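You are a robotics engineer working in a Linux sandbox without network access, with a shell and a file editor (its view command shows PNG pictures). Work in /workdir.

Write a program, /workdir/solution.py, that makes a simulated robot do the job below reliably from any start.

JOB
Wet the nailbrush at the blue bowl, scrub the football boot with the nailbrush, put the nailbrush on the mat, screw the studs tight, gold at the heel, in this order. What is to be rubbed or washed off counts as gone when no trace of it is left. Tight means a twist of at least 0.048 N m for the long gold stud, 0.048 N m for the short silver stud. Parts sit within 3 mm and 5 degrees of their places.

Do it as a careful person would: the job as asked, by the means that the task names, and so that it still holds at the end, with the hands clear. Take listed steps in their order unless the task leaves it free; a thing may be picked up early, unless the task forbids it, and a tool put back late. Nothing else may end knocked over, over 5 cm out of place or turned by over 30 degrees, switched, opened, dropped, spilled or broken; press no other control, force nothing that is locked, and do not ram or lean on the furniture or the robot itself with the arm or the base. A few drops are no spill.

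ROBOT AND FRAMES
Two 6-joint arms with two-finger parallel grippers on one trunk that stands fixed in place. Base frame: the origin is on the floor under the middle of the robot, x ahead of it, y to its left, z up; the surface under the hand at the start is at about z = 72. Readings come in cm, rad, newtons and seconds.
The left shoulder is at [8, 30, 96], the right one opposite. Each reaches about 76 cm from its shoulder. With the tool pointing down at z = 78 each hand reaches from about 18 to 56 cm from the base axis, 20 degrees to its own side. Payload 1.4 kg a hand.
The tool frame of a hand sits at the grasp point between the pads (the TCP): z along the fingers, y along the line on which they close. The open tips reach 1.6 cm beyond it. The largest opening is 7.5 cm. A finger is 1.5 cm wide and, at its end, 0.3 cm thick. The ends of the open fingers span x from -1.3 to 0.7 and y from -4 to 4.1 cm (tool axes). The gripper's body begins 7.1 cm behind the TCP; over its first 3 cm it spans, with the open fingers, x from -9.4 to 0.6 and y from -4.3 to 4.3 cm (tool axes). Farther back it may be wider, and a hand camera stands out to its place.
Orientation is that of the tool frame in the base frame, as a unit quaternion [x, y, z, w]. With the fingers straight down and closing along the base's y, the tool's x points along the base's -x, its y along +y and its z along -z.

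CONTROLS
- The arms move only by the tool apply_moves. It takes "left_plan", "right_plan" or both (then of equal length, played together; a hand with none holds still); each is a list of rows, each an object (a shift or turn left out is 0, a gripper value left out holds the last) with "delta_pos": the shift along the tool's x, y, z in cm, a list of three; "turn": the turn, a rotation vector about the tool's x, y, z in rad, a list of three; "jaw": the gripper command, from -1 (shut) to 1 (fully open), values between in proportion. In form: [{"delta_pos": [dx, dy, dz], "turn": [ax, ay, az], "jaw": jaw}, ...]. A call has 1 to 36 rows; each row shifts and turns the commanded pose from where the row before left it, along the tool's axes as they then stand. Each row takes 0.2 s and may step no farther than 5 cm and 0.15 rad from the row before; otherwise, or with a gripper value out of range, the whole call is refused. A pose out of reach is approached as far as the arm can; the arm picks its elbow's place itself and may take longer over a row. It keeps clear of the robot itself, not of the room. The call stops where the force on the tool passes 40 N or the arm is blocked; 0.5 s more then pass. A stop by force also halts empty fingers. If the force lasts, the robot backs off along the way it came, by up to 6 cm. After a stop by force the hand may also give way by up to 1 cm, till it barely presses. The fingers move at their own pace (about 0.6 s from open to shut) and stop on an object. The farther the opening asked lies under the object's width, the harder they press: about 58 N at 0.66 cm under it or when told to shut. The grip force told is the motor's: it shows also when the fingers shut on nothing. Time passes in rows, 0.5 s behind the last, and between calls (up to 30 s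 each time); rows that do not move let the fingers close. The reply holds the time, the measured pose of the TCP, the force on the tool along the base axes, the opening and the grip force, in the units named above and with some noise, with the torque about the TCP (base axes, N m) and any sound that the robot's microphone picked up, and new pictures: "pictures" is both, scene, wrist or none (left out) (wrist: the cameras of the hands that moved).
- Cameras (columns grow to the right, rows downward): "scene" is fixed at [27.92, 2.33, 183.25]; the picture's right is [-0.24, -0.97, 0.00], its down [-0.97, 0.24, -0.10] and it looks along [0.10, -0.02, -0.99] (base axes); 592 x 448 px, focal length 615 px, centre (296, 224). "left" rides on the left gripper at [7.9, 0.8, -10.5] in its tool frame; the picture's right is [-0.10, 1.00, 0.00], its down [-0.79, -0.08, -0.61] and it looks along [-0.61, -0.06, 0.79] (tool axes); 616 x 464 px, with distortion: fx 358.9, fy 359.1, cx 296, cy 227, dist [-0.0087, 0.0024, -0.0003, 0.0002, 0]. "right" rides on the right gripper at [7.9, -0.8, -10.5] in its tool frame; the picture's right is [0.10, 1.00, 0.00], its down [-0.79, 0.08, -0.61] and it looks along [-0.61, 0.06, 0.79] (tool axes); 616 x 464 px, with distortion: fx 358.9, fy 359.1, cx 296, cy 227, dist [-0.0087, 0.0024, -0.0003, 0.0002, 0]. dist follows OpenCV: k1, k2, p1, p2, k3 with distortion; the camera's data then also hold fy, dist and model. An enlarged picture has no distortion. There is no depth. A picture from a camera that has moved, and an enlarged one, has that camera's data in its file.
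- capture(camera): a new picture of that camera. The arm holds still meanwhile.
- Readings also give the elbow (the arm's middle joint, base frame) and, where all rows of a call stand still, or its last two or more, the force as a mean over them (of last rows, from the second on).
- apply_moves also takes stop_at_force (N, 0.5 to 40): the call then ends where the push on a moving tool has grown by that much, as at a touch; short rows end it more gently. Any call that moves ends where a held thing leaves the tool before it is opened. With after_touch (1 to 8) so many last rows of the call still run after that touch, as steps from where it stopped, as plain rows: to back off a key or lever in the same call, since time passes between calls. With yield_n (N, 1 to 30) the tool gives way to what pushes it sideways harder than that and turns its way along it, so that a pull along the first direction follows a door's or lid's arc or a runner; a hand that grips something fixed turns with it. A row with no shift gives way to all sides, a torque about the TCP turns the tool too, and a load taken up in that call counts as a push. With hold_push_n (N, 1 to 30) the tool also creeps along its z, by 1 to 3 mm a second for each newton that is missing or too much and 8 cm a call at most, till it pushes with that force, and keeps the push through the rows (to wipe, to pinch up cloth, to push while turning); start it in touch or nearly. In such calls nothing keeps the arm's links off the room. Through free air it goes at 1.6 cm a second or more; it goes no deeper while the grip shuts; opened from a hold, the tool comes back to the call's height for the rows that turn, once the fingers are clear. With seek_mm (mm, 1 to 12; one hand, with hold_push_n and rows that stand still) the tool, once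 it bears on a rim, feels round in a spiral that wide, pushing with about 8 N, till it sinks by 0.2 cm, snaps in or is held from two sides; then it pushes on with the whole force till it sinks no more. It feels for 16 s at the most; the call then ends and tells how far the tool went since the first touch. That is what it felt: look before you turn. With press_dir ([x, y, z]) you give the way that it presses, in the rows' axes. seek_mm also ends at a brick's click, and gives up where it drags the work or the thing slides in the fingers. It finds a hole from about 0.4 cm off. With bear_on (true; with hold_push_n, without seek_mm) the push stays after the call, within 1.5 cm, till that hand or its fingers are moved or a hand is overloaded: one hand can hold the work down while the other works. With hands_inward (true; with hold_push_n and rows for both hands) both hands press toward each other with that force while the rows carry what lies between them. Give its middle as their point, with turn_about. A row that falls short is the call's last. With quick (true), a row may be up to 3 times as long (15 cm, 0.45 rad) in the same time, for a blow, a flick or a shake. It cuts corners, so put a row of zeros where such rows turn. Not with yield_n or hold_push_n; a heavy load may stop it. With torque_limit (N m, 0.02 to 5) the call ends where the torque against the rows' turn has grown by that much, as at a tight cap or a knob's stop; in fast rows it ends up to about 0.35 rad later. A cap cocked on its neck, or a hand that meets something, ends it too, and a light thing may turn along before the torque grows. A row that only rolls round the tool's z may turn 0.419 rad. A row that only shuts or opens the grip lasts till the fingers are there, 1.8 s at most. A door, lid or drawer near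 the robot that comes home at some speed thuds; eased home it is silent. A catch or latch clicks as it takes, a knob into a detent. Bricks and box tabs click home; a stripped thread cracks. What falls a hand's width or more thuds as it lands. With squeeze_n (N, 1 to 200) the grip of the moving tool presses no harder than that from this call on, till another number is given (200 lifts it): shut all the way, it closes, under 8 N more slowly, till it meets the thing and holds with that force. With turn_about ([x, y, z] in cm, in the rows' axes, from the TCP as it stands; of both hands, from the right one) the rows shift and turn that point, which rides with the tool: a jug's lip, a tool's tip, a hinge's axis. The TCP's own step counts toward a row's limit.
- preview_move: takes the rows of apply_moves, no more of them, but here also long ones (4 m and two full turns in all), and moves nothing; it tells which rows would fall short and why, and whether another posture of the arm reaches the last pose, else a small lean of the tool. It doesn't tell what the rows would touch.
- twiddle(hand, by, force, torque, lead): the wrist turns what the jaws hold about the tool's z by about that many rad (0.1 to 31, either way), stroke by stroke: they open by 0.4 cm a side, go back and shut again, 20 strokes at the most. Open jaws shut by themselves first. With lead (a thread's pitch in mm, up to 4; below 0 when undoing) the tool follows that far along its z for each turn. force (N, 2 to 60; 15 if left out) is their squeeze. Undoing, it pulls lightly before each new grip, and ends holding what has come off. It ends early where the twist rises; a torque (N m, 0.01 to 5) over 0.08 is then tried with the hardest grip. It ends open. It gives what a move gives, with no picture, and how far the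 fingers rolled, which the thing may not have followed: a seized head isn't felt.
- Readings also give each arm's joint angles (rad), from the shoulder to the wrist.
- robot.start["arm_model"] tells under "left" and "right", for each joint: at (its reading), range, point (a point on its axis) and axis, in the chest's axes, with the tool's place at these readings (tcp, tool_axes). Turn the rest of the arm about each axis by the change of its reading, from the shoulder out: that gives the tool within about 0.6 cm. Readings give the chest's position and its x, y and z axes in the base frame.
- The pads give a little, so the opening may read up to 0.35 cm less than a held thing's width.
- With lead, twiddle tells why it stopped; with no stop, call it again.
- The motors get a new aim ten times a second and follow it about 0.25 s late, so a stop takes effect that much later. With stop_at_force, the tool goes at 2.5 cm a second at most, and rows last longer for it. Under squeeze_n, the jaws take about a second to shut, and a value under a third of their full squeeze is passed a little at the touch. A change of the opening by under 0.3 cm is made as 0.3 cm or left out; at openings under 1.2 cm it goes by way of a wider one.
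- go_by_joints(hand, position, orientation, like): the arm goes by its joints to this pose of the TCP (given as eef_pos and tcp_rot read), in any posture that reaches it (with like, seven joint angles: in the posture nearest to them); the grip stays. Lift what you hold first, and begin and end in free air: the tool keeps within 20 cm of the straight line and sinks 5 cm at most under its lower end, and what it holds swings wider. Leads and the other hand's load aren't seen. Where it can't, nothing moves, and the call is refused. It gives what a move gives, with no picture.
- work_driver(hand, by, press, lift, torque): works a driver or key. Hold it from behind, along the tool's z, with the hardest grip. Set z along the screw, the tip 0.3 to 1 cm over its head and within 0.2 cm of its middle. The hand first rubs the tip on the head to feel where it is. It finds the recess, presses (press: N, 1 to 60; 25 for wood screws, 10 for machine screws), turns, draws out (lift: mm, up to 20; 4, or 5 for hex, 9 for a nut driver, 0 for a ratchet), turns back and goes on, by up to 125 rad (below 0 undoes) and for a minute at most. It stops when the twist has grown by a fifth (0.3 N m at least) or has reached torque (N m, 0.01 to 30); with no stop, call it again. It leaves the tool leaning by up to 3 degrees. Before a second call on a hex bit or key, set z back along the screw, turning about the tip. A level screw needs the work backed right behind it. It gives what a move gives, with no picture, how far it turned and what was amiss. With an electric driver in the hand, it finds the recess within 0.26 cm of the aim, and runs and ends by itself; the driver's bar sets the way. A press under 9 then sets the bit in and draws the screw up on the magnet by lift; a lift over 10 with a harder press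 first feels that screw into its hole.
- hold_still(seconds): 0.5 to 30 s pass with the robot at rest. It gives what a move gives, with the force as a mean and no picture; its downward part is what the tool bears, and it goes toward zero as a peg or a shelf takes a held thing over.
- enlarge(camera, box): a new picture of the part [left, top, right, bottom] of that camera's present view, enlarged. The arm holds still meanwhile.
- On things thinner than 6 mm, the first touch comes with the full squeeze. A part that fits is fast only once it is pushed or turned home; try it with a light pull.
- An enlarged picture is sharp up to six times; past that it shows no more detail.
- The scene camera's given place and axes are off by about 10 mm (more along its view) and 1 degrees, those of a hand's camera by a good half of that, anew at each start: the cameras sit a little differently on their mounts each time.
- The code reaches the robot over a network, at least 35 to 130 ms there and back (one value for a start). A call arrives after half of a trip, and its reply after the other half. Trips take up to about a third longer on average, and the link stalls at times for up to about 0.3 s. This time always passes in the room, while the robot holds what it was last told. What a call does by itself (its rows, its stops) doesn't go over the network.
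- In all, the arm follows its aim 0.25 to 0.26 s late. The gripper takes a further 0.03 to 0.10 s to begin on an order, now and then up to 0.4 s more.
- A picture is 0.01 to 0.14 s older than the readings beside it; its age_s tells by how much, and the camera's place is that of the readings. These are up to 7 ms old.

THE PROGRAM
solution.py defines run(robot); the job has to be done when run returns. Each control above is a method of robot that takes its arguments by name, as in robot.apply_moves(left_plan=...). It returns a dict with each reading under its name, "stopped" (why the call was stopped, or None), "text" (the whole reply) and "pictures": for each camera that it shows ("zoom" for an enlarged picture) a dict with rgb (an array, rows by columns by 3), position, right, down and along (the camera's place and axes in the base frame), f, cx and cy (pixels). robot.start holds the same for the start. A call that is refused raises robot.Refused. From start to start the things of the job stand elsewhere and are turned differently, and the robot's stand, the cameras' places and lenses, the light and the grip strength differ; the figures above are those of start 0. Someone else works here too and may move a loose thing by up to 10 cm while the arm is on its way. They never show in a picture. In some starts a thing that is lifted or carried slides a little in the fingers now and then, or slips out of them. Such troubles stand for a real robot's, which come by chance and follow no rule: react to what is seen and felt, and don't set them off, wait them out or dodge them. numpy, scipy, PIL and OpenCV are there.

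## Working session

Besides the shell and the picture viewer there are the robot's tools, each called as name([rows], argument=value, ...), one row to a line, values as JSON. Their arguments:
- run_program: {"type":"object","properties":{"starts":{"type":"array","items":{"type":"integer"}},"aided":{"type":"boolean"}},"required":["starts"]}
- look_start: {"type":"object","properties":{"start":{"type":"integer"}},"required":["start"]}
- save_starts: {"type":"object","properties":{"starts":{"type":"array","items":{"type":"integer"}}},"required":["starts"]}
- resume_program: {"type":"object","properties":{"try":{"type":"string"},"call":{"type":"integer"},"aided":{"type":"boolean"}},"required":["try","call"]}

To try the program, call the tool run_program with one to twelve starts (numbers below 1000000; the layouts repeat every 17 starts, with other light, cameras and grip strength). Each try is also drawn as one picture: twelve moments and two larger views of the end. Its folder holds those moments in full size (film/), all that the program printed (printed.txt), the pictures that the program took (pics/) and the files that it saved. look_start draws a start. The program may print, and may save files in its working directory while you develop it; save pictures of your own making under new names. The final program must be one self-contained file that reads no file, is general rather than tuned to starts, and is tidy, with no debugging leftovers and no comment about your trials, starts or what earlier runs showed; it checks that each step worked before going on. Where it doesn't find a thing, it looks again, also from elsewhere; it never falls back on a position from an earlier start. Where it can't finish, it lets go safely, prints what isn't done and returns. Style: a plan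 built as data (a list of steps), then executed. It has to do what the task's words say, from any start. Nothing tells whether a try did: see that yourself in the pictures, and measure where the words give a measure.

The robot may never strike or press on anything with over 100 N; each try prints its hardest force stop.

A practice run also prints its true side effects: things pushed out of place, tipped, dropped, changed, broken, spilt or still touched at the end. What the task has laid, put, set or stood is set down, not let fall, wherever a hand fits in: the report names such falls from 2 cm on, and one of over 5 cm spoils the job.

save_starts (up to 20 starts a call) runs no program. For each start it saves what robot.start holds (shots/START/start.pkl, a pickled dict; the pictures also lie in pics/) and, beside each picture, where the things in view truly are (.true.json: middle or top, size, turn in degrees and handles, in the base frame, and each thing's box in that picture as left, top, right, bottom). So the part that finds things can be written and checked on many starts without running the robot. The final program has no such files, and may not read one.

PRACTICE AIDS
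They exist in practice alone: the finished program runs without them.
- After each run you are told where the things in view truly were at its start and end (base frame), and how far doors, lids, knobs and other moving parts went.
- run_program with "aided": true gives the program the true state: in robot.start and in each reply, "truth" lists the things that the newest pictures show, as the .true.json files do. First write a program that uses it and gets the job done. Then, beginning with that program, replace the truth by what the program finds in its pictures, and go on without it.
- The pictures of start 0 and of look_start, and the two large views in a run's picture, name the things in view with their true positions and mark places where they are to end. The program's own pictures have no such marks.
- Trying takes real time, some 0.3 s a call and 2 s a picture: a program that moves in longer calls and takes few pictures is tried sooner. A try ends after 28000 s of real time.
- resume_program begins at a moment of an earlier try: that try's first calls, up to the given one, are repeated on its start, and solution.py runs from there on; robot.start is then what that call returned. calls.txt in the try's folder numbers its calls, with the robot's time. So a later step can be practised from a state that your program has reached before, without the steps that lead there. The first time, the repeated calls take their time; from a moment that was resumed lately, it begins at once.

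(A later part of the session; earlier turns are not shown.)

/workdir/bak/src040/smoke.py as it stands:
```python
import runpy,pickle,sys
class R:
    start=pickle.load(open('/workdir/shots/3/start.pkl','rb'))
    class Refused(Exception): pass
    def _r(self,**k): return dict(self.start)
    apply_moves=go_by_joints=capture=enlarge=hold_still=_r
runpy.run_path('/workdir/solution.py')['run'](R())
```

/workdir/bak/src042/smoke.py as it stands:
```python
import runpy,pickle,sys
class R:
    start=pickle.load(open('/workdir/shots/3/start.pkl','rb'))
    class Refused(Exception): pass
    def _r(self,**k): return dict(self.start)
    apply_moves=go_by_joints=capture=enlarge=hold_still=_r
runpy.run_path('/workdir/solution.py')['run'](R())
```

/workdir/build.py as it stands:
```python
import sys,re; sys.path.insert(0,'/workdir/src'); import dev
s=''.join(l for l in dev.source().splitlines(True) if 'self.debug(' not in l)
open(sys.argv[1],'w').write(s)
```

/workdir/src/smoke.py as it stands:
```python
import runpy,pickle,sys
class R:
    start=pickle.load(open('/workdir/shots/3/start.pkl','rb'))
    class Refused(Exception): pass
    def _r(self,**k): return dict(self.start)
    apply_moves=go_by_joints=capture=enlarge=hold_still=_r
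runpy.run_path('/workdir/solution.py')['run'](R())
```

```bash
cd /workdir; ls -d runs/04[3-5]*; cat runs/045_start190/log.txt | cut -c1-220
```

```text
runs/043_start190
runs/045_start190
DONE find the boot, the bowl, the brush and the mat t 761.5 cpu 3
FROZEN state01.pkl at call 8
DONE calibrate the left hand for the studs t 795.2 cpu 6
FROZEN state02.pkl at call 27
t795 #27 survey
   exa 1 g 0.35 mid [33.33 24.93 73.72] t109 y-77 in [-5.78  8.95 15.24] lean -128 | old stud [33.5, 24.5, 73.8] y-76.0 t109
   exa 2 s 0.41 mid [34.78  2.69 73.92] t39 y-133 in [ -3.91 -13.26  15.56] lean -56 | ver stud [35.4, 2.2, 73.8] y47.0 t39
   exa 3 s 0.42 mid [38.98 19.76 73.88] t37 y-6 in [-10.34   3.    13.69] lean 20 | ver stud [39.6, 19.3, 73.9] y61.0 t37
   exa 4 g 0.38 mid [40.1   9.04 73.81] t1 y36 in [ 1.66 -9.38 17.52] lean -1 | old stud [40.5, 8.6, 74.1] y-23.0 t0
   exa 5 s 0.14 mid [45.96  3.03 74.37] t88 y1 in [ -3.71 -15.82  16.92] lean -25 | ver stud [48.7, -0.6, 73.8] y-33.0 t35
   exa 6 s 0.15 mid [46.01 23.48 87.12] t34 y-9 in [-5.34  4.62  4.28] lean 34 | ver stud [39.6, 19.3, 73.9] y61.0 t37
   exa 7 s 0.14 mid [43.79  7.49 88.1 ] t124 y71 in [ -1.87 -11.14   3.22] lean -142 | ver stud [52.7, 5.4, 86.9] y63.0 t0
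   exa 8 s 0.15 mid [34.78  1.14 74.27] t58 y51 in [ -6.32 -14.59  13.42] lean 47 | ver stud [35.4, 2.2, 73.8] y47.0 t39
   exa 9 s 0.15 mid [52.46 27.64 87.58] t88 y-62 in [-5.89  1.76  0.92] lean 62 | ver stud [39.6, 19.3, 73.9] y61.0 t37
   exa 10 g 0.12 mid [46.89 22.91 86.8 ] t105 y13 in [-11.11   6.51  14.07] lean -91 | ver stud [39.6, 19.3, 73.9] y61.0 t37
   exa 11 s 0.12 mid [51.16 23.18 87.69] t171 y-138 in [-14.32   3.53  14.08] lean -169 | ver stud [52.7, 5.4, 86.9] y63.0 t0
   exa 12 s 0.21 mid [43.75 17.3  88.07] t89 y-0 in [-5.51  5.1  10.98] lean -71 | ver stud [39.6, 19.3, 73.9] y61.0 t37
   exa 13 s 0.19 mid [43.43 11.45 87.56] t88 y117 in [-1.02  1.41 10.06] lean 105 | ver stud [52.7, 5.4, 86.9] y63.0 t0
   exa 14 s 0.14 mid [46.51 24.58 87.86] t129 y13 in [4.83 2.6  3.87] lean -159 | ver stud [39.6, 19.3, 73.9] y61.0 t37
   exa 15 s 0.13 mid [51.81 24.32 87.42] t85 y-97 in [3.   7.55 4.55] lean -68 | ver stud [39.6, 19.3, 73.9] y61.0 t37
   exa 16 s 0.15 mid [44.02 10.38 87.86] t88 y92 in [-7.73 -4.21  5.77] lean 86 | ver stud [52.7, 5.4, 86.9] y63.0 t0
   exa 17 s 0.21 mid [49.33  3.34 86.77] t40 y-16 in [-10.88 -16.47   1.86] lean 37 | ver stud [52.7, 5.4, 86.9] y63.0 t0
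   exa 18 s 0.41 mid [48.17 -0.32 73.63] t35 y92 in [ -5.64 -18.4   14.36] lean 42 | ver stud [48.7, -0.6, 73.8] y-33.0 t35
   exa 19 s 0.19 mid [35.93  0.39 73.54] t93 y4 in [ 2.87 -9.65 13.17] lean -86 | ver stud [35.4, 2.2, 73.8] y47.0 t39
   exa 20 s 0.08 mid [50.43  3.59 88.21] t125 y-91 in [-0.61  0.38 24.1 ] lean -99 | ver stud [52.7, 5.4, 86.9] y63.0 t0
   exa 21 s 0.20 mid [36.85 28.51 72.52] t49 y-48 in [-13.98  -5.84  15.46] lean 45 | old stud [33.5, 24.5, 73.8] y-76.0 t109
   exa 22 s 0.16 mid [22.46 41.89 74.93] t88 y148 in [  5.   -10.96  13.09] lean -86 | old stud [33.5, 24.5, 73.8] y-76.0 t109
   exa 23 s 0.14 mid [22.29 32.12 72.99] t112 y125 in [ -3.21 -16.28  15.02] lean 123 | old stud [33.5, 24.5, 73.8] y-76.0 t109
   exa 24 s 0.16 mid [34.92  1.75 73.98] t40 y142 in [ 3.3   0.68 13.12] lean 23 | ver stud [35.4, 2.2, 73.8] y47.0 t39
   exa 25 s 0.21 mid [50.26 22.87 87.6 ] t45 y76 in [-14.75   0.63  10.18] lean 70 | ver stud [52.7, 5.4, 86.9] y63.0 t0
   exa 26 s 0.16 mid [45.32 22.24 87.49] t125 y-123 in [-11.19   3.75   8.61] lean 161 | ver stud [39.6, 19.3, 73.9] y61.0 t37
   exa 27 s 0.23 mid [53.22 22.46 87.34] t124 y-176 in [-16.23  -1.77  11.17] lean 155 | ver stud [52.7, 5.4, 86.9] y63.0 t0
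   exa 28 s 0.22 mid [52.29 25.89 87.26] t128 y-159 in [-17.83   1.28  12.05] lean 155 | ver stud [39.6, 19.3, 73.9] y61.0 t37
   exa 29 s 0.29 mid [52.3   3.03 87.07] t34 y-53 in [ -3.02 -14.63   4.96] lean 34 | ver stud [52.7, 5.4, 86.9] y63.0 t0
   exa 30 s 0.37 mid [52.39  5.77 86.81] t0 y2 in [ -4.73 -12.79   6.09] lean 26 | ver stud [52.7, 5.4, 86.9] y63.0 t0
DONE survey t 872.8 cpu 32
FROZEN state03.pkl at call 85
screwed [4] [('gold', array([-16.47,  10.44, -12.49])), ('silver', array([-15.02, -11.81, -12.63])), ('silver', array([-10.82,   5.27, -12.57])), ('gold', array([ -9.7 ,  -5.46, -12.57])), ('silver', array([ -1.62, -14.8
   take? s [-15.02 -11.81 -12.63] t39 3.00 3.1 in [0.22 0.   1.32] lean 34 yaw -170
   take? s [-10.82   5.27 -12.57] t37 7.42 2.55 in [ 0.22 -0.    1.32] lean 62 yaw -4
   take? s [ -1.62 -14.82 -12.6 ] t35 15.09 3.6 in [-0.  -0.   1.2] lean -59 yaw -135
t873 #85 take_stud 3.6
   exa 31 s 0.00 mid [48.28  1.34 73.59] t7 y0 in [-0.21 -0.58  3.63] lean -32 | ver stud [48.7, -0.6, 73.8] y-33.0 t35
TROUBLE Trouble('the stud does not show where it was') ['fetch:276', 'take_stud:226']
PRINT fetch: the stud does not show where it was
t890 #90 survey
   exa 32 g 0.31 mid [39.81  9.03 73.89] t3 y35 in [-6.88 -7.39 15.35] lean -16 | old stud [40.5, 8.6, 74.1] y-23.0 t0
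   exa 33 g 0.37 mid [33.24 24.95 73.77] t109 y-77 in [-2.85  9.3  16.7 ] lean -128 | old stud [33.5, 24.5, 73.8] y-76.0 t109
   exa 34 s 0.39 mid [34.71  2.67 73.89] t39 y-133 in [ -1.21 -12.97  17.15] lean -56 | ver stud [35.4, 2.2, 73.8] y47.0 t39
   exa 35 s 0.38 mid [38.94 19.77 73.93] t37 y-6 in [-7.49  3.36 15.08] lean 19 | ver stud [39.6, 19.3, 73.9] y61.0 t37
   exa 36 g 0.36 mid [40.03  9.02 73.93] t0 y36 in [-0.2  -0.72 24.33] lean 0 | old stud [40.5, 8.6, 74.1] y-23.0 t0
   exa 37 s 0.31 mid [48.1  -0.07 73.75] t34 y92 in [-23.25  -8.09  18.5 ] lean 6 | ver stud [48.7, -0.6, 73.8] y-33.0 t35
   exa 38 s 0.30 mid [48.47 -0.2  73.74] t33 y92 in [-0.68 -0.77 24.61] lean 41 | ver stud [48.7, -0.6, 73.8] y-33.0 t35
   take? s [-15.09 -11.83 -12.62] t39 3.06 3.1 in [0.22 0.   1.32] lean 34 yaw -170
   take? s [-10.85   5.27 -12.57] t37 7.80 2.55 in [0.22 0.   1.32] lean 67 yaw -4
   take? s [ -1.7  -14.57 -12.6 ] t34 16.18 3.6 in [ 0.   -0.    1.42] lean -59 yaw -135
t913 #104 take_stud 3.6
   exa 39 s 0.12 mid [47.27 -0.97 73.99] t78 y-25 in [-2.17  0.17  2.76] lean 48 | ver stud [48.7, -0.6, 73.8] y-33.0 t35
   see 40 s 0.00 mid [48.12  0.63 73.68] t41 y96 in [ 0.7  -0.49  1.81] lean -63 | ver stud [48.7, -0.6, 73.8] y-33.0 t35
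   see 41 s 0.00 mid [48.12  0.63 73.67] t41 y96 in [ 0.7  -0.49  1.79] lean -63 | ver stud [48.7, -0.6, 73.8] y-33.0 t35
    taken t941 at [48.11 -0.02 73.9 ] yaw -131.8 open 1.82 grip 35.4 F [ 0.7  -1.55  1.08] M [-0.01, -0.04, 0.01]  
   see 42 s 0.00 mid [48.43  0.94 76.74] t41 y95 in [ 0.92 -0.72  1.94] lean -63 | ver stud [48.7, -0.5, 76.9] y-37.0 t35
   lay [-16.   -18.   -12.59] t40
t942 #124 lay_stud
   see 43 s 0.44 mid [33.16 -3.82 76.27] t41 y81 in [ 0.2  -0.    1.22] lean -58 | ver stud [33.7, -4.0, 76.0] y-49.0 t41
   take? s [-15.09 -11.83 -12.62] t39 3.06 3.1 in [0.22 0.   1.32] lean 34 yaw -170
   take? s [-10.85   5.27 -12.57] t37 7.80 2.55 in [0.22 0.   1.32] lean 67 yaw -4
   take? s [-16.05 -18.01 -12.59] t40 1.38 3.1 in [0.22 0.   1.32] lean 43 yaw 23
t956 #131 take_stud 3.1
   exa 44 s 0.36 mid [33.69 -3.5  73.8 ] t35 y82 in [0.2  0.38 3.58] lean 36 | ver stud [34.1, -3.7, 73.8] y-43.0 t35
   see 45 s 0.51 mid [33.76 -3.49 73.9 ] t35 y82 in [ 0.26 -0.08  1.41] lean 45 | ver stud [34.1, -3.7, 73.8] y-43.0 t35
   see 46 s 0.51 mid [33.74 -3.49 73.89] t35 y82 in [ 0.26 -0.    1.39] lean 45 | ver stud [34.1, -3.7, 73.8] y-43.0 t35
    taken t980 at [33.76 -3.48 73.96] yaw 24.2 open 1.61 grip 33.1 F [ 0.39 -0.57  0.87] M [0.05, 0.04, -0.01]  
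   see 47 s 0.46 mid [33.7  -3.42 76.55] t35 y87 in [0.23 0.   1.39] lean 44 | ver stud [34.1, -3.6, 76.4] y-39.0 t35
DONE fetch t 981.4 cpu 48
FROZEN state04.pkl at call 150
   lay [ -8.5  -18.   -12.58] t0
t981 #150 lay_stud
   see 48 s 0.43 mid [41.17 -3.39 76.3 ] t2 y78 in [0.21 0.   1.38] lean 43 | ver stud [41.5, -3.6, 76.2] y-42.0 t1
DONE put the stud down t 998.5 cpu 54
FROZEN state05.pkl at call 157
DONE clear t 1005.7 cpu 55
FROZEN state06.pkl at call 158
```

```bash
cd /workdir; python3 build.py solution.py; python3 lint.py solution.py; wc solution.py; grep -n "open(\|debug\|pickle\|truth" solution.py | head; (cd /tmp/start3 && timeout 100 python3 /workdir/src/smoke.py 2>&1 | tail -5); cp solution.py bak/solution_046.py; rm -rf bak/src046; cp -r src bak/src046
```

```text
undefined set()
unused globals {'ROUNDING'}
unused methods set()
stored never read set()
unknown attrs set()
long lines 0 128
  2721  16433 136603 solution.py
find the boot, the bowl, the brush and the mat: the left arm did not get there
clear the hands: the left arm did not get there
clear the hands: the left arm did not get there
clear the hands: the left arm did not get there
Not done: find the boot, the bowl, the brush and the mat; calibrate the left hand; calibrate the right hand; make sure of the mat's place; wet the brush at the bowl; scrub the boot; put the brush on the mat; calibrate the left hand for the studs; screw a silver stud tight in the far toe socket; screw a silver stud tight in the near toe socket; screw a silver stud tight in the far middle socket; screw a silver stud tight in the near middle socket; screw a gold stud tight in the far heel socket; screw a gold stud tight in the near heel socket; free the hands; leave the brush on the mat
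```

run_program(starts=[201,202,203,204,205,206,207,208,209,210,211,212], aided=false)

```text
start 201: the program ran to its end; ended at 2615 s after 1258 calls; force stops 0; side effects: none; picture: runs/046_start201/film.png
truly, at the start (base frame, cm): nailbrush middle [40.6, -24.5, 74.1], turned 84.0 degrees; blue bowl middle [62.1, -21.0, 74.5], turned -162.0 degrees; football boot middle [55.0, 14.0, 82.0], turned -90.0 degrees; mat top [41.5, -20.0, 72.3], turned -90.0 degrees; long gold stud middle [40.8, 29.4, 74.0], turned -104.0 degrees; long gold stud middle [33.5, 11.3, 72.8], turned 46.0 degrees; short silver stud middle [39.0, 32.7, 73.9], turned -49.0 degrees; short silver stud middle [35.8, 21.2, 73.0], turned -46.0 degrees; short silver stud middle [37.8, 9.3, 73.9], turned -30.0 degrees; short silver stud middle [39.1, 1.5, 73.9], turned -9.0 degrees; iron shoe last middle [55.0, 14.0, 79.0], turned -90.0 degrees; small green work board middle [50.0, 14.0, 72.9], turned -90.0 degrees
truly, at the end (base frame, cm): nailbrush middle [41.0, -20.2, 74.1], turned -81.0 degrees; blue bowl middle [62.1, -21.0, 74.5], turned -162.0 degrees; football boot middle [55.0, 14.1, 82.0], turned -90.0 degrees; mat top [41.5, -20.0, 72.3], turned -90.0 degrees; long gold stud middle [57.1, 23.8, 87.1], turned -35.0 degrees; long gold stud middle [53.0, 23.8, 87.1], turned 116.0 degrees; short silver stud middle [58.4, 11.3, 86.9], turned 130.0 degrees; short silver stud middle [52.0, 5.6, 86.9], turned 63.0 degrees; short silver stud middle [57.5, 5.6, 86.9], turned 110.0 degrees; short silver stud middle [52.1, 11.3, 86.9], turned -143.0 degrees
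screw a silver stud tight in the near toe socket: the stud does not show where it was
The job is done.

start 202: the program ran to its end; ended at 2467 s after 1246 calls; force stops 0; side effects: none; picture: runs/046_start202/film.png
truly, at the start (base frame, cm): nailbrush middle [29.7, -15.2, 74.1], turned -66.0 degrees; blue bowl middle [54.0, -19.3, 74.5], turned 116.0 degrees; football boot middle [45.0, 19.0, 82.0], turned -90.0 degrees; mat top [31.5, -15.0, 72.3], turned -90.0 degrees; long gold stud middle [37.1, 33.0, 74.1], turned -173.0 degrees; long gold stud middle [28.9, 21.8, 73.8], turned -104.0 degrees; short silver stud middle [41.4, 36.9, 73.9], turned 136.0 degrees; short silver stud middle [36.1, 24.2, 73.9], turned -71.0 degrees; short silver stud middle [37.1, 14.2, 73.9], turned 88.0 degrees; short silver stud middle [31.6, 3.7, 73.9], turned -28.0 degrees; iron shoe last middle [45.0, 19.0, 79.0], turned -90.0 degrees; small green work board middle [40.0, 19.0, 72.9], turned -90.0 degrees; leaflet middle [75.9, 8.5, 85.3], turned -90.0 degrees; leaflet middle [75.9, 53.5, 85.3], turned -90.0 degrees
truly, at the end (base frame, cm): nailbrush middle [31.5, -16.2, 74.1], turned 70.0 degrees; blue bowl middle [54.0, -19.3, 74.5], turned 116.0 degrees; football boot middle [45.3, 19.2, 82.0], turned -90.0 degrees; mat top [31.5, -15.0, 72.3], turned -90.0 degrees; long gold stud middle [47.3, 28.9, 87.1], turned 30.0 degrees; long gold stud middle [43.2, 28.9, 87.1], turned -121.0 degrees; short silver stud middle [42.4, 10.7, 86.9], turned -58.0 degrees; short silver stud middle [48.7, 16.4, 86.9], turned 75.0 degrees; short silver stud middle [42.4, 16.4, 86.9], turned -139.0 degrees; short silver stud middle [47.9, 10.7, 86.9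], turned -176.0 degrees
screw a silver stud tight in the far middle socket: the stud does not show where it was
The job is done.

start 203: the program ran to its end; ended at 227 s after 138 calls; force stops 0; side effects: none; picture: runs/046_start203/film.png
truly, at the start (base frame, cm): nailbrush middle [32.6, -16.1, 74.1], turned -132.0 degrees; blue bowl middle [56.5, -16.1, 74.5], turned -14.0 degrees; football boot middle [50.0, 19.0, 82.0], turned -90.0 degrees; mat top [36.5, -15.0, 72.3], turned -90.0 degrees; long gold stud middle [37.5, 26.5, 74.5], turned -90.0 degrees; long gold stud middle [41.2, 18.3, 73.8], turned -117.0 degrees; short silver stud middle [30.5, 29.2, 73.0], turned -74.0 degrees; short silver stud middle [32.1, 21.7, 73.9], turned 23.0 degrees; short silver stud middle [34.6, 15.2, 73.9], turned 133.0 degrees; short silver stud middle [40.1, 7.1, 73.9], turned -108.0 degrees; iron shoe last middle [50.0, 19.0, 79.0], turned -90.0 degrees; small green work board middle [45.0, 19.0, 72.9], turned -90.0 degrees
truly, at the end (base frame, cm): nailbrush middle [36.2, -15.7, 74.1], turned -91.0 degrees; blue bowl middle [56.5, -16.1, 74.5], turned -14.0 degrees; football boot middle [50.0, 19.0, 82.0], turned -90.0 degrees; mat top [36.5, -15.0, 72.3], turned -90.0 degrees; long gold stud middle [37.5, 26.5, 74.5], turned -90.0 degrees; long gold stud middle [41.2, 18.3, 73.8], turned -117.0 degrees; short silver stud middle [30.5, 29.2, 73.0], turned -74.0 degrees; short silver stud middle [32.1, 21.7, 73.9], turned 23.0 degrees; short silver stud middle [34.6, 15.2, 73.9], turned 133.0 degrees; short silver stud middle [40.1, 7.1, 73.9], turned -108.0 degrees
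wet the brush at the bowl: the right arm cannot reach there
wet the brush at the bowl: the right arm cannot reach there
wet the brush at the bowl: the right arm cannot reach there
wet the brush at the bowl: the right arm cannot reach there
wet the brush at the bowl: the right arm cannot reach there
wet the brush at the bowl: the right arm cannot reach there
wet the brush at the bowl: the right arm cannot reach there
wet the brush at the bowl: the right arm cannot reach there
wet the brush at the bowl: the right arm cannot reach there
wet the brush at the bowl: the right arm cannot reach there
Not done: wet the brush at the bowl; scrub the boot; put the brush on the mat; calibrate the left hand for the studs; screw a silver stud tight in the far toe socket; screw a silver stud tight in the near toe socket; screw a silver stud tight in the far middle socket; screw a silver stud tight in the near middle socket; screw a gold stud tight in the far heel socket; screw a gold stud tight in the near heel socket; free the hands; leave the brush on the mat

start 204: the program ran to its end; ended at 2790 s after 1369 calls; force stops 0; side effects: none; picture: runs/046_start204/film.png
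truly, at the start (base frame, cm): nailbrush middle [37.1, -24.2, 74.1], turned 94.0 degrees; blue bowl middle [54.9, -23.9, 74.5], turned -18.0 degrees; football boot middle [50.0, 9.0, 82.0], turned -90.0 degrees; mat top [36.5, -25.0, 72.3], turned -90.0 degrees; long gold stud middle [40.4, 15.7, 74.1], turned -122.0 degrees; long gold stud middle [28.1, 5.3, 72.8], turned 9.0 degrees; short silver stud middle [35.8, 26.9, 73.9], turned 66.0 degrees; short silver stud middle [37.5, 11.5, 74.3], turned -39.0 degrees; short silver stud middle [41.5, 4.5, 73.9], turned 89.0 degrees; short silver stud middle [42.5, -9.2, 73.9], turned 153.0 degrees; iron shoe last middle [50.0, 9.0, 79.0], turned -90.0 degrees; small green work board middle [45.0, 9.0, 72.9], turned -90.0 degrees; leaflet middle [80.9, 43.5, 85.3], turned -90.0 degrees
truly, at the end (base frame, cm): nailbrush middle [35.5, -25.1, 74.1], turned -69.0 degrees; blue bowl middle [54.9, -23.9, 74.5], turned -18.0 degrees; football boot middle [50.1, 9.0, 82.0], turned -90.0 degrees; mat top [36.5, -25.0, 72.3], turned -90.0 degrees; long gold stud middle [52.2, 18.7, 87.1], turned 18.0 degrees; long gold stud middle [48.1, 18.7, 87.1], turned 50.0 degrees; short silver stud middle [52.7, 0.5, 86.9], turned -121.0 degrees; short silver stud middle [53.5, 6.2, 86.9], turned 125.0 degrees; short silver stud middle [47.2, 0.5, 86.9], turned -124.0 degrees; short silver stud middle [47.2, 6.2, 86.9], turned -96.0 degrees
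screw a silver stud tight in the far toe socket: the stud does not show where it was
screw a silver stud tight in the near toe socket: the stud has slid in the fingers
The job is done.

start 205: the program ran to its end; ended at 2761 s after 1421 calls; force stops 0; side effects: none; picture: runs/046_start205/film.png
truly, at the start (base frame, cm): nailbrush middle [31.9, -20.1, 74.1], turned 90.0 degrees; blue bowl middle [54.4, -24.8, 74.5], turned -122.0 degrees; football boot middle [50.0, 14.0, 82.0], turned -90.0 degrees; mat top [36.5, -20.0, 72.3], turned -90.0 degrees; long gold stud middle [32.5, 24.6, 74.1], turned -175.0 degrees; long gold stud middle [32.5, 12.6, 74.1], turned -98.0 degrees; short silver stud middle [42.7, 31.4, 73.9], turned 116.0 degrees; short silver stud middle [40.4, 21.9, 73.9], turned 146.0 degrees; short silver stud middle [32.6, 3.8, 73.9], turned 123.0 degrees; short silver stud middle [43.1, -1.1, 73.9], turned 108.0 degrees; iron shoe last middle [50.0, 14.0, 79.0], turned -90.0 degrees; small green work board middle [45.0, 14.0, 72.9], turned -90.0 degrees; leaflet middle [80.9, 48.5, 85.3], turned -90.0 degrees
truly, at the end (base frame, cm): nailbrush middle [36.9, -20.2, 74.1], turned -91.0 degrees; blue bowl middle [54.4, -24.8, 74.5], turned -122.0 degrees; football boot middle [50.0, 14.0, 82.0], turned -90.0 degrees; mat top [36.5, -20.0, 72.3], turned -90.0 degrees; long gold stud middle [48.0, 23.7, 87.1], turned 23.0 degrees; long gold stud middle [52.1, 23.7, 87.1], turned 144.0 degrees; short silver stud middle [52.6, 5.5, 86.9], turned -117.0 degrees; short silver stud middle [47.1, 11.2, 86.9], turned -85.0 degrees; short silver stud middle [47.1, 5.5, 86.9], turned -60.0 degrees; short silver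 stud middle [53.4, 11.2, 86.9], turned -125.0 degrees
screw a silver stud tight in the near toe socket: the stud does not get tight
screw a gold stud tight in the far heel socket: the stud does not get tight
The job is done.

start 206: the program ran to its end; ended at 2663 s after 1370 calls; force stops 0; side effects: none; picture: runs/046_start206/film.png
truly, at the start (base frame, cm): nailbrush middle [42.3, -8.2, 74.1], turned 34.0 degrees; blue bowl middle [71.9, -10.8, 74.5], turned 80.0 degrees; football boot middle [60.0, 24.0, 82.0], turned -90.0 degrees; mat top [46.5, -10.0, 72.3], turned -90.0 degrees; long gold stud middle [42.9, 33.0, 74.1], turned 57.0 degrees; long gold stud middle [51.4, 22.9, 74.1], turned -152.0 degrees; short silver stud middle [49.2, 42.2, 73.9], turned 137.0 degrees; short silver stud middle [44.8, 25.6, 73.9], turned -148.0 degrees; short silver stud middle [40.8, 18.9, 73.0], turned 118.0 degrees; short silver stud middle [49.6, 7.4, 73.9], turned 40.0 degrees; small green work board middle [55.0, 24.0, 72.9], turned -90.0 degrees; iron shoe last middle [60.0, 24.0, 79.0], turned -90.0 degrees
truly, at the end (base frame, cm): nailbrush middle [45.9, -10.0, 74.1], turned 80.0 degrees; blue bowl middle [71.9, -10.8, 74.5], turned 80.0 degrees; football boot middle [60.3, 24.1, 82.0], turned -90.0 degrees; long gold stud middle [62.3, 33.8, 87.1], turned -145.0 degrees; long gold stud middle [58.2, 33.8, 87.1], turned 35.0 degrees; short silver stud middle [57.3, 21.3, 86.9], turned -99.0 degrees; short silver stud middle [63.6, 21.3, 86.9], turned 21.0 degrees; short silver stud middle [57.3, 15.6, 86.9], turned -105.0 degrees; short silver stud middle [62.8, 15.6, 86.9], turned -167.0 degrees
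The job is done.

start 207: the program ran to its end; ended at 2632 s after 1403 calls; force stops 0; side effects: none; picture: runs/046_start207/film.png
truly, at the start (base frame, cm): nailbrush middle [38.0, -23.5, 74.1], turned 91.0 degrees; blue bowl middle [58.7, -20.3, 74.5], turned -5.0 degrees; football boot middle [50.0, 14.0, 82.0], turned -90.0 degrees; mat top [36.5, -20.0, 72.3], turned -90.0 degrees; long gold stud middle [33.5, 24.5, 73.8], turned -76.0 degrees; long gold stud middle [40.5, 8.6, 74.1], turned -23.0 degrees; short silver stud middle [35.3, 30.7, 73.9], turned -113.0 degrees; short silver stud middle [39.5, 19.3, 73.9], turned 62.0 degrees; short silver stud middle [35.4, 2.2, 73.8], turned 48.0 degrees; short silver stud middle [48.4, -1.2, 73.9], turned -46.0 degrees; iron shoe last middle [50.0, 14.0, 79.0], turned -90.0 degrees; small green work board middle [45.0, 14.0, 72.9], turned -90.0 degrees
truly, at the end (base frame, cm): nailbrush middle [36.8, -20.0, 74.1], turned -110.0 degrees; blue bowl middle [58.7, -20.3, 74.5], turned -5.0 degrees; football boot middle [50.1, 14.1, 82.0], turned -90.0 degrees; mat top [36.5, -20.0, 72.3], turned -90.0 degrees; long gold stud middle [48.1, 23.8, 87.1], turned 174.0 degrees; long gold stud middle [52.2, 23.8, 87.1], turned 143.0 degrees; short silver stud middle [52.6, 5.6, 86.9], turned 63.0 degrees; short silver stud middle [47.1, 11.3, 86.9], turned -144.0 degrees; short silver stud middle [53.4, 11.3, 86.9], turned -8.0 degrees; short silver stud middle [47.1, 5.6, 86.9], turned 30.0 degrees
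The job is done.

start 208: the program ran to its end; ended at 2626 s after 1398 calls; force stops 0; side effects: none; picture: runs/046_start208/film.png
truly, at the start (base frame, cm): nailbrush middle [42.9, -14.5, 74.1], turned -25.0 degrees; blue bowl middle [70.3, -14.5, 74.5], turned -104.0 degrees; football boot middle [60.0, 19.0, 82.0], turned -90.0 degrees; mat top [46.5, -15.0, 72.3], turned -90.0 degrees; long gold stud middle [52.2, 33.4, 74.1], turned -178.0 degrees; long gold stud middle [44.9, 15.6, 74.1], turned 124.0 degrees; short silver stud middle [37.1, 38.7, 72.8], turned 124.0 degrees; short silver stud middle [45.2, 22.2, 73.9], turned 110.0 degrees; short silver stud middle [47.5, 11.5, 74.3], turned -22.0 degrees; short silver stud middle [44.2, 5.9, 73.9], turned 123.0 degrees; small green work board middle [55.0, 19.0, 72.9], turned -90.0 degrees; iron shoe last middle [60.0, 19.0, 79.0], turned -90.0 degrees
truly, at the end (base frame, cm): nailbrush middle [46.1, -14.6, 74.1], turned 100.0 degrees; blue bowl middle [70.3, -14.5, 74.5], turned -104.0 degrees; football boot middle [60.2, 18.9, 82.0], turned -90.0 degrees; mat top [46.5, -15.0, 72.3], turned -90.0 degrees; long gold stud middle [62.3, 28.6, 87.1], turned -81.0 degrees; long gold stud middle [58.2, 28.6, 87.1], turned -91.0 degrees; short silver stud middle [57.2, 16.2, 86.9], turned -135.0 degrees; short silver stud middle [62.7, 10.4, 86.9], turned -115.0 degrees; short silver stud middle [63.5, 16.1, 86.9], turned 136.0 degrees; short silver stud middle [57.2, 10.5, 86.9], turned -111.0 degrees
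The job is done.

start 209: the program ran to its end; ended at 2671 s after 1321 calls; force stops 0; side effects: none; picture: runs/046_start209/film.png
truly, at the start (base frame, cm): nailbrush middle [35.1, -18.9, 74.1], turned 28.0 degrees; blue bowl middle [51.5, -18.5, 74.5], turned 93.0 degrees; football boot middle [50.0, 14.0, 82.0], turned -90.0 degrees; mat top [36.5, -20.0, 72.3], turned -90.0 degrees; long gold stud middle [32.2, 24.1, 74.1], turned -54.0 degrees; long gold stud middle [39.8, 8.4, 74.1], turned 130.0 degrees; short silver stud middle [36.3, 29.4, 73.9], turned 139.0 degrees; short silver stud middle [40.3, 20.3, 73.7], turned 79.0 degrees; short silver stud middle [32.7, 6.8, 73.9], turned -57.0 degrees; short silver stud middle [41.9, 1.4, 73.9], turned -159.0 degrees; iron shoe last middle [50.0, 14.0, 79.0], turned -90.0 degrees; small green work board middle [45.0, 14.0, 72.9], turned -90.0 degrees
truly, at the end (base frame, cm): nailbrush middle [36.4, -19.5, 74.1], turned -99.0 degrees; blue bowl middle [51.5, -18.5, 74.5], turned 93.0 degrees; football boot middle [50.0, 14.0, 82.0], turned -90.0 degrees; mat top [36.5, -20.0, 72.3], turned -90.0 degrees; long gold stud middle [52.1, 23.6, 87.1], turned 24.0 degrees; long gold stud middle [48.0, 23.7, 87.1], turned -97.0 degrees; short silver stud middle [53.4, 11.1, 86.9], turned 157.0 degrees; short silver stud middle [47.1, 11.2, 86.9], turned -87.0 degrees; short silver stud middle [52.5, 5.4, 86.9], turned 122.0 degrees; short silver stud middle [47.0, 5.5, 86.9], turned -73.0 degrees
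The job is done.

start 210: the program ran to its end; ended at 2619 s after 1265 calls; force stops 0; side effects: none; picture: runs/046_start210/film.png
truly, at the start (base frame, cm): nailbrush middle [46.8, -19.3, 74.1], turned 119.0 degrees; blue bowl middle [62.5, -22.9, 74.5], turned -143.0 degrees; football boot middle [55.0, 14.0, 82.0], turned -90.0 degrees; mat top [41.5, -20.0, 72.3], turned -90.0 degrees; long gold stud middle [35.0, 19.6, 72.8], turned 99.0 degrees; long gold stud middle [39.0, 11.7, 74.1], turned 87.0 degrees; short silver stud middle [38.3, 27.0, 73.9], turned 23.0 degrees; short silver stud middle [42.5, 16.5, 74.3], turned -39.0 degrees; short silver stud middle [34.8, 6.8, 72.9], turned -121.0 degrees; iron shoe last middle [55.0, 14.0, 79.0], turned -90.0 degrees; small green work board middle [50.0, 14.0, 72.9], turned -90.0 degrees
truly, at the end (base frame, cm): nailbrush middle [41.6, -19.2, 74.1], turned -90.0 degrees; blue bowl middle [62.5, -22.9, 74.5], turned -143.0 degrees; football boot middle [55.5, 14.0, 82.0], turned -90.0 degrees; mat top [41.5, -20.0, 72.3], turned -90.0 degrees; long gold stud middle [53.4, 23.7, 87.1], turned -8.0 degrees; long gold stud middle [57.5, 23.6, 87.1], turned -95.0 degrees; short silver stud middle [52.5, 5.5, 86.9], turned -178.0 degrees; short silver stud middle [58.8, 11.1, 86.9], turned 73.0 degrees; short silver stud middle [52.5, 11.2, 86.9], turned -81.0 degrees; short silver stud middle [58.0, 5.4, 86.9], turned 62.0 degrees
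screw a silver stud tight in the far toe socket: the stud does not show where it was
The job is done.

start 211: the program ran to its end; ended at 2768 s after 1402 calls; force stops 0; side effects: none; picture: runs/046_start211/film.png
truly, at the start (base frame, cm): nailbrush middle [31.2, -10.4, 74.1], turned -70.0 degrees; blue bowl middle [51.6, -13.8, 74.5], turned 90.0 degrees; football boot middle [50.0, 19.0, 82.0], turned -90.0 degrees; mat top [36.5, -15.0, 72.3], turned -90.0 degrees; long gold stud middle [37.5, 26.5, 74.5], turned -90.0 degrees; long gold stud middle [33.4, 16.3, 74.1], turned -130.0 degrees; short silver stud middle [28.8, 34.4, 73.0], turned 55.0 degrees; short silver stud middle [40.0, 18.0, 73.9], turned 82.0 degrees; short silver stud middle [30.9, 10.9, 73.0], turned -142.0 degrees; short silver stud middle [36.2, -0.3, 73.9], turned 11.0 degrees; iron shoe last middle [50.0, 19.0, 79.0], turned -90.0 degrees; small green work board middle [45.0, 19.0, 72.9], turned -90.0 degrees
truly, at the end (base frame, cm): blue bowl middle [51.5, -13.8, 74.5], turned 90.0 degrees; football boot middle [50.4, 19.0, 82.0], turned -90.0 degrees; long gold stud middle [48.4, 28.7, 87.1], turned 29.0 degrees; long gold stud middle [52.5, 28.7, 87.1], turned 90.0 degrees; short silver stud middle [47.5, 16.2, 86.9], turned -19.0 degrees; short silver stud middle [47.4, 10.5, 86.9], turned -145.0 degrees; short silver stud middle [53.8, 16.2, 86.9], turned -46.0 degrees; short silver stud middle [52.9, 10.5, 86.9], turned -172.0 degrees
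The job is done.

start 212: the program ran to its end; ended at 2689 s after 1308 calls; force stops 0; side effects: none; picture: runs/046_start212/film.png
truly, at the start (base frame, cm): nailbrush middle [33.8, -25.6, 74.1], turned 159.0 degrees; blue bowl middle [53.2, -28.6, 74.5], turned 167.0 degrees; football boot middle [50.0, 9.0, 82.0], turned -90.0 degrees; mat top [36.5, -25.0, 72.3], turned -90.0 degrees; long gold stud middle [42.1, 14.1, 74.1], turned -19.0 degrees; long gold stud middle [33.4, 7.5, 74.1], turned 151.0 degrees; short silver stud middle [30.5, 17.4, 73.0], turned 116.0 degrees; short silver stud middle [33.7, 12.5, 73.9], turned 63.0 degrees; short silver stud middle [30.8, -1.6, 73.0], turned 59.0 degrees; short silver stud middle [34.4, -4.0, 73.9], turned 67.0 degrees; iron shoe last middle [50.0, 9.0, 79.0], turned -90.0 degrees; small green work board middle [45.0, 9.0, 72.9], turned -90.0 degrees; leaflet middle [80.9, 43.5, 85.3], turned -90.0 degrees
truly, at the end (base frame, cm): nailbrush middle [35.9, -24.2, 74.1], turned 111.0 degrees; blue bowl middle [53.2, -28.6, 74.5], turned 167.0 degrees; football boot middle [50.1, 9.0, 82.0], turned -90.0 degrees; mat top [36.5, -25.0, 72.3], turned -90.0 degrees; long gold stud middle [48.0, 18.7, 87.1], turned 137.0 degrees; long gold stud middle [52.1, 18.7, 87.1], turned -43.0 degrees; short silver stud middle [47.2, 6.2, 86.9], turned -91.0 degrees; short silver stud middle [52.7, 0.5, 86.9], turned -121.0 degrees; short silver stud middle [53.5, 6.2, 86.9], turned -150.0 degrees; short silver stud middle [47.2, 0.5, 86.9], turned -126.0 degrees
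The job is done.
```

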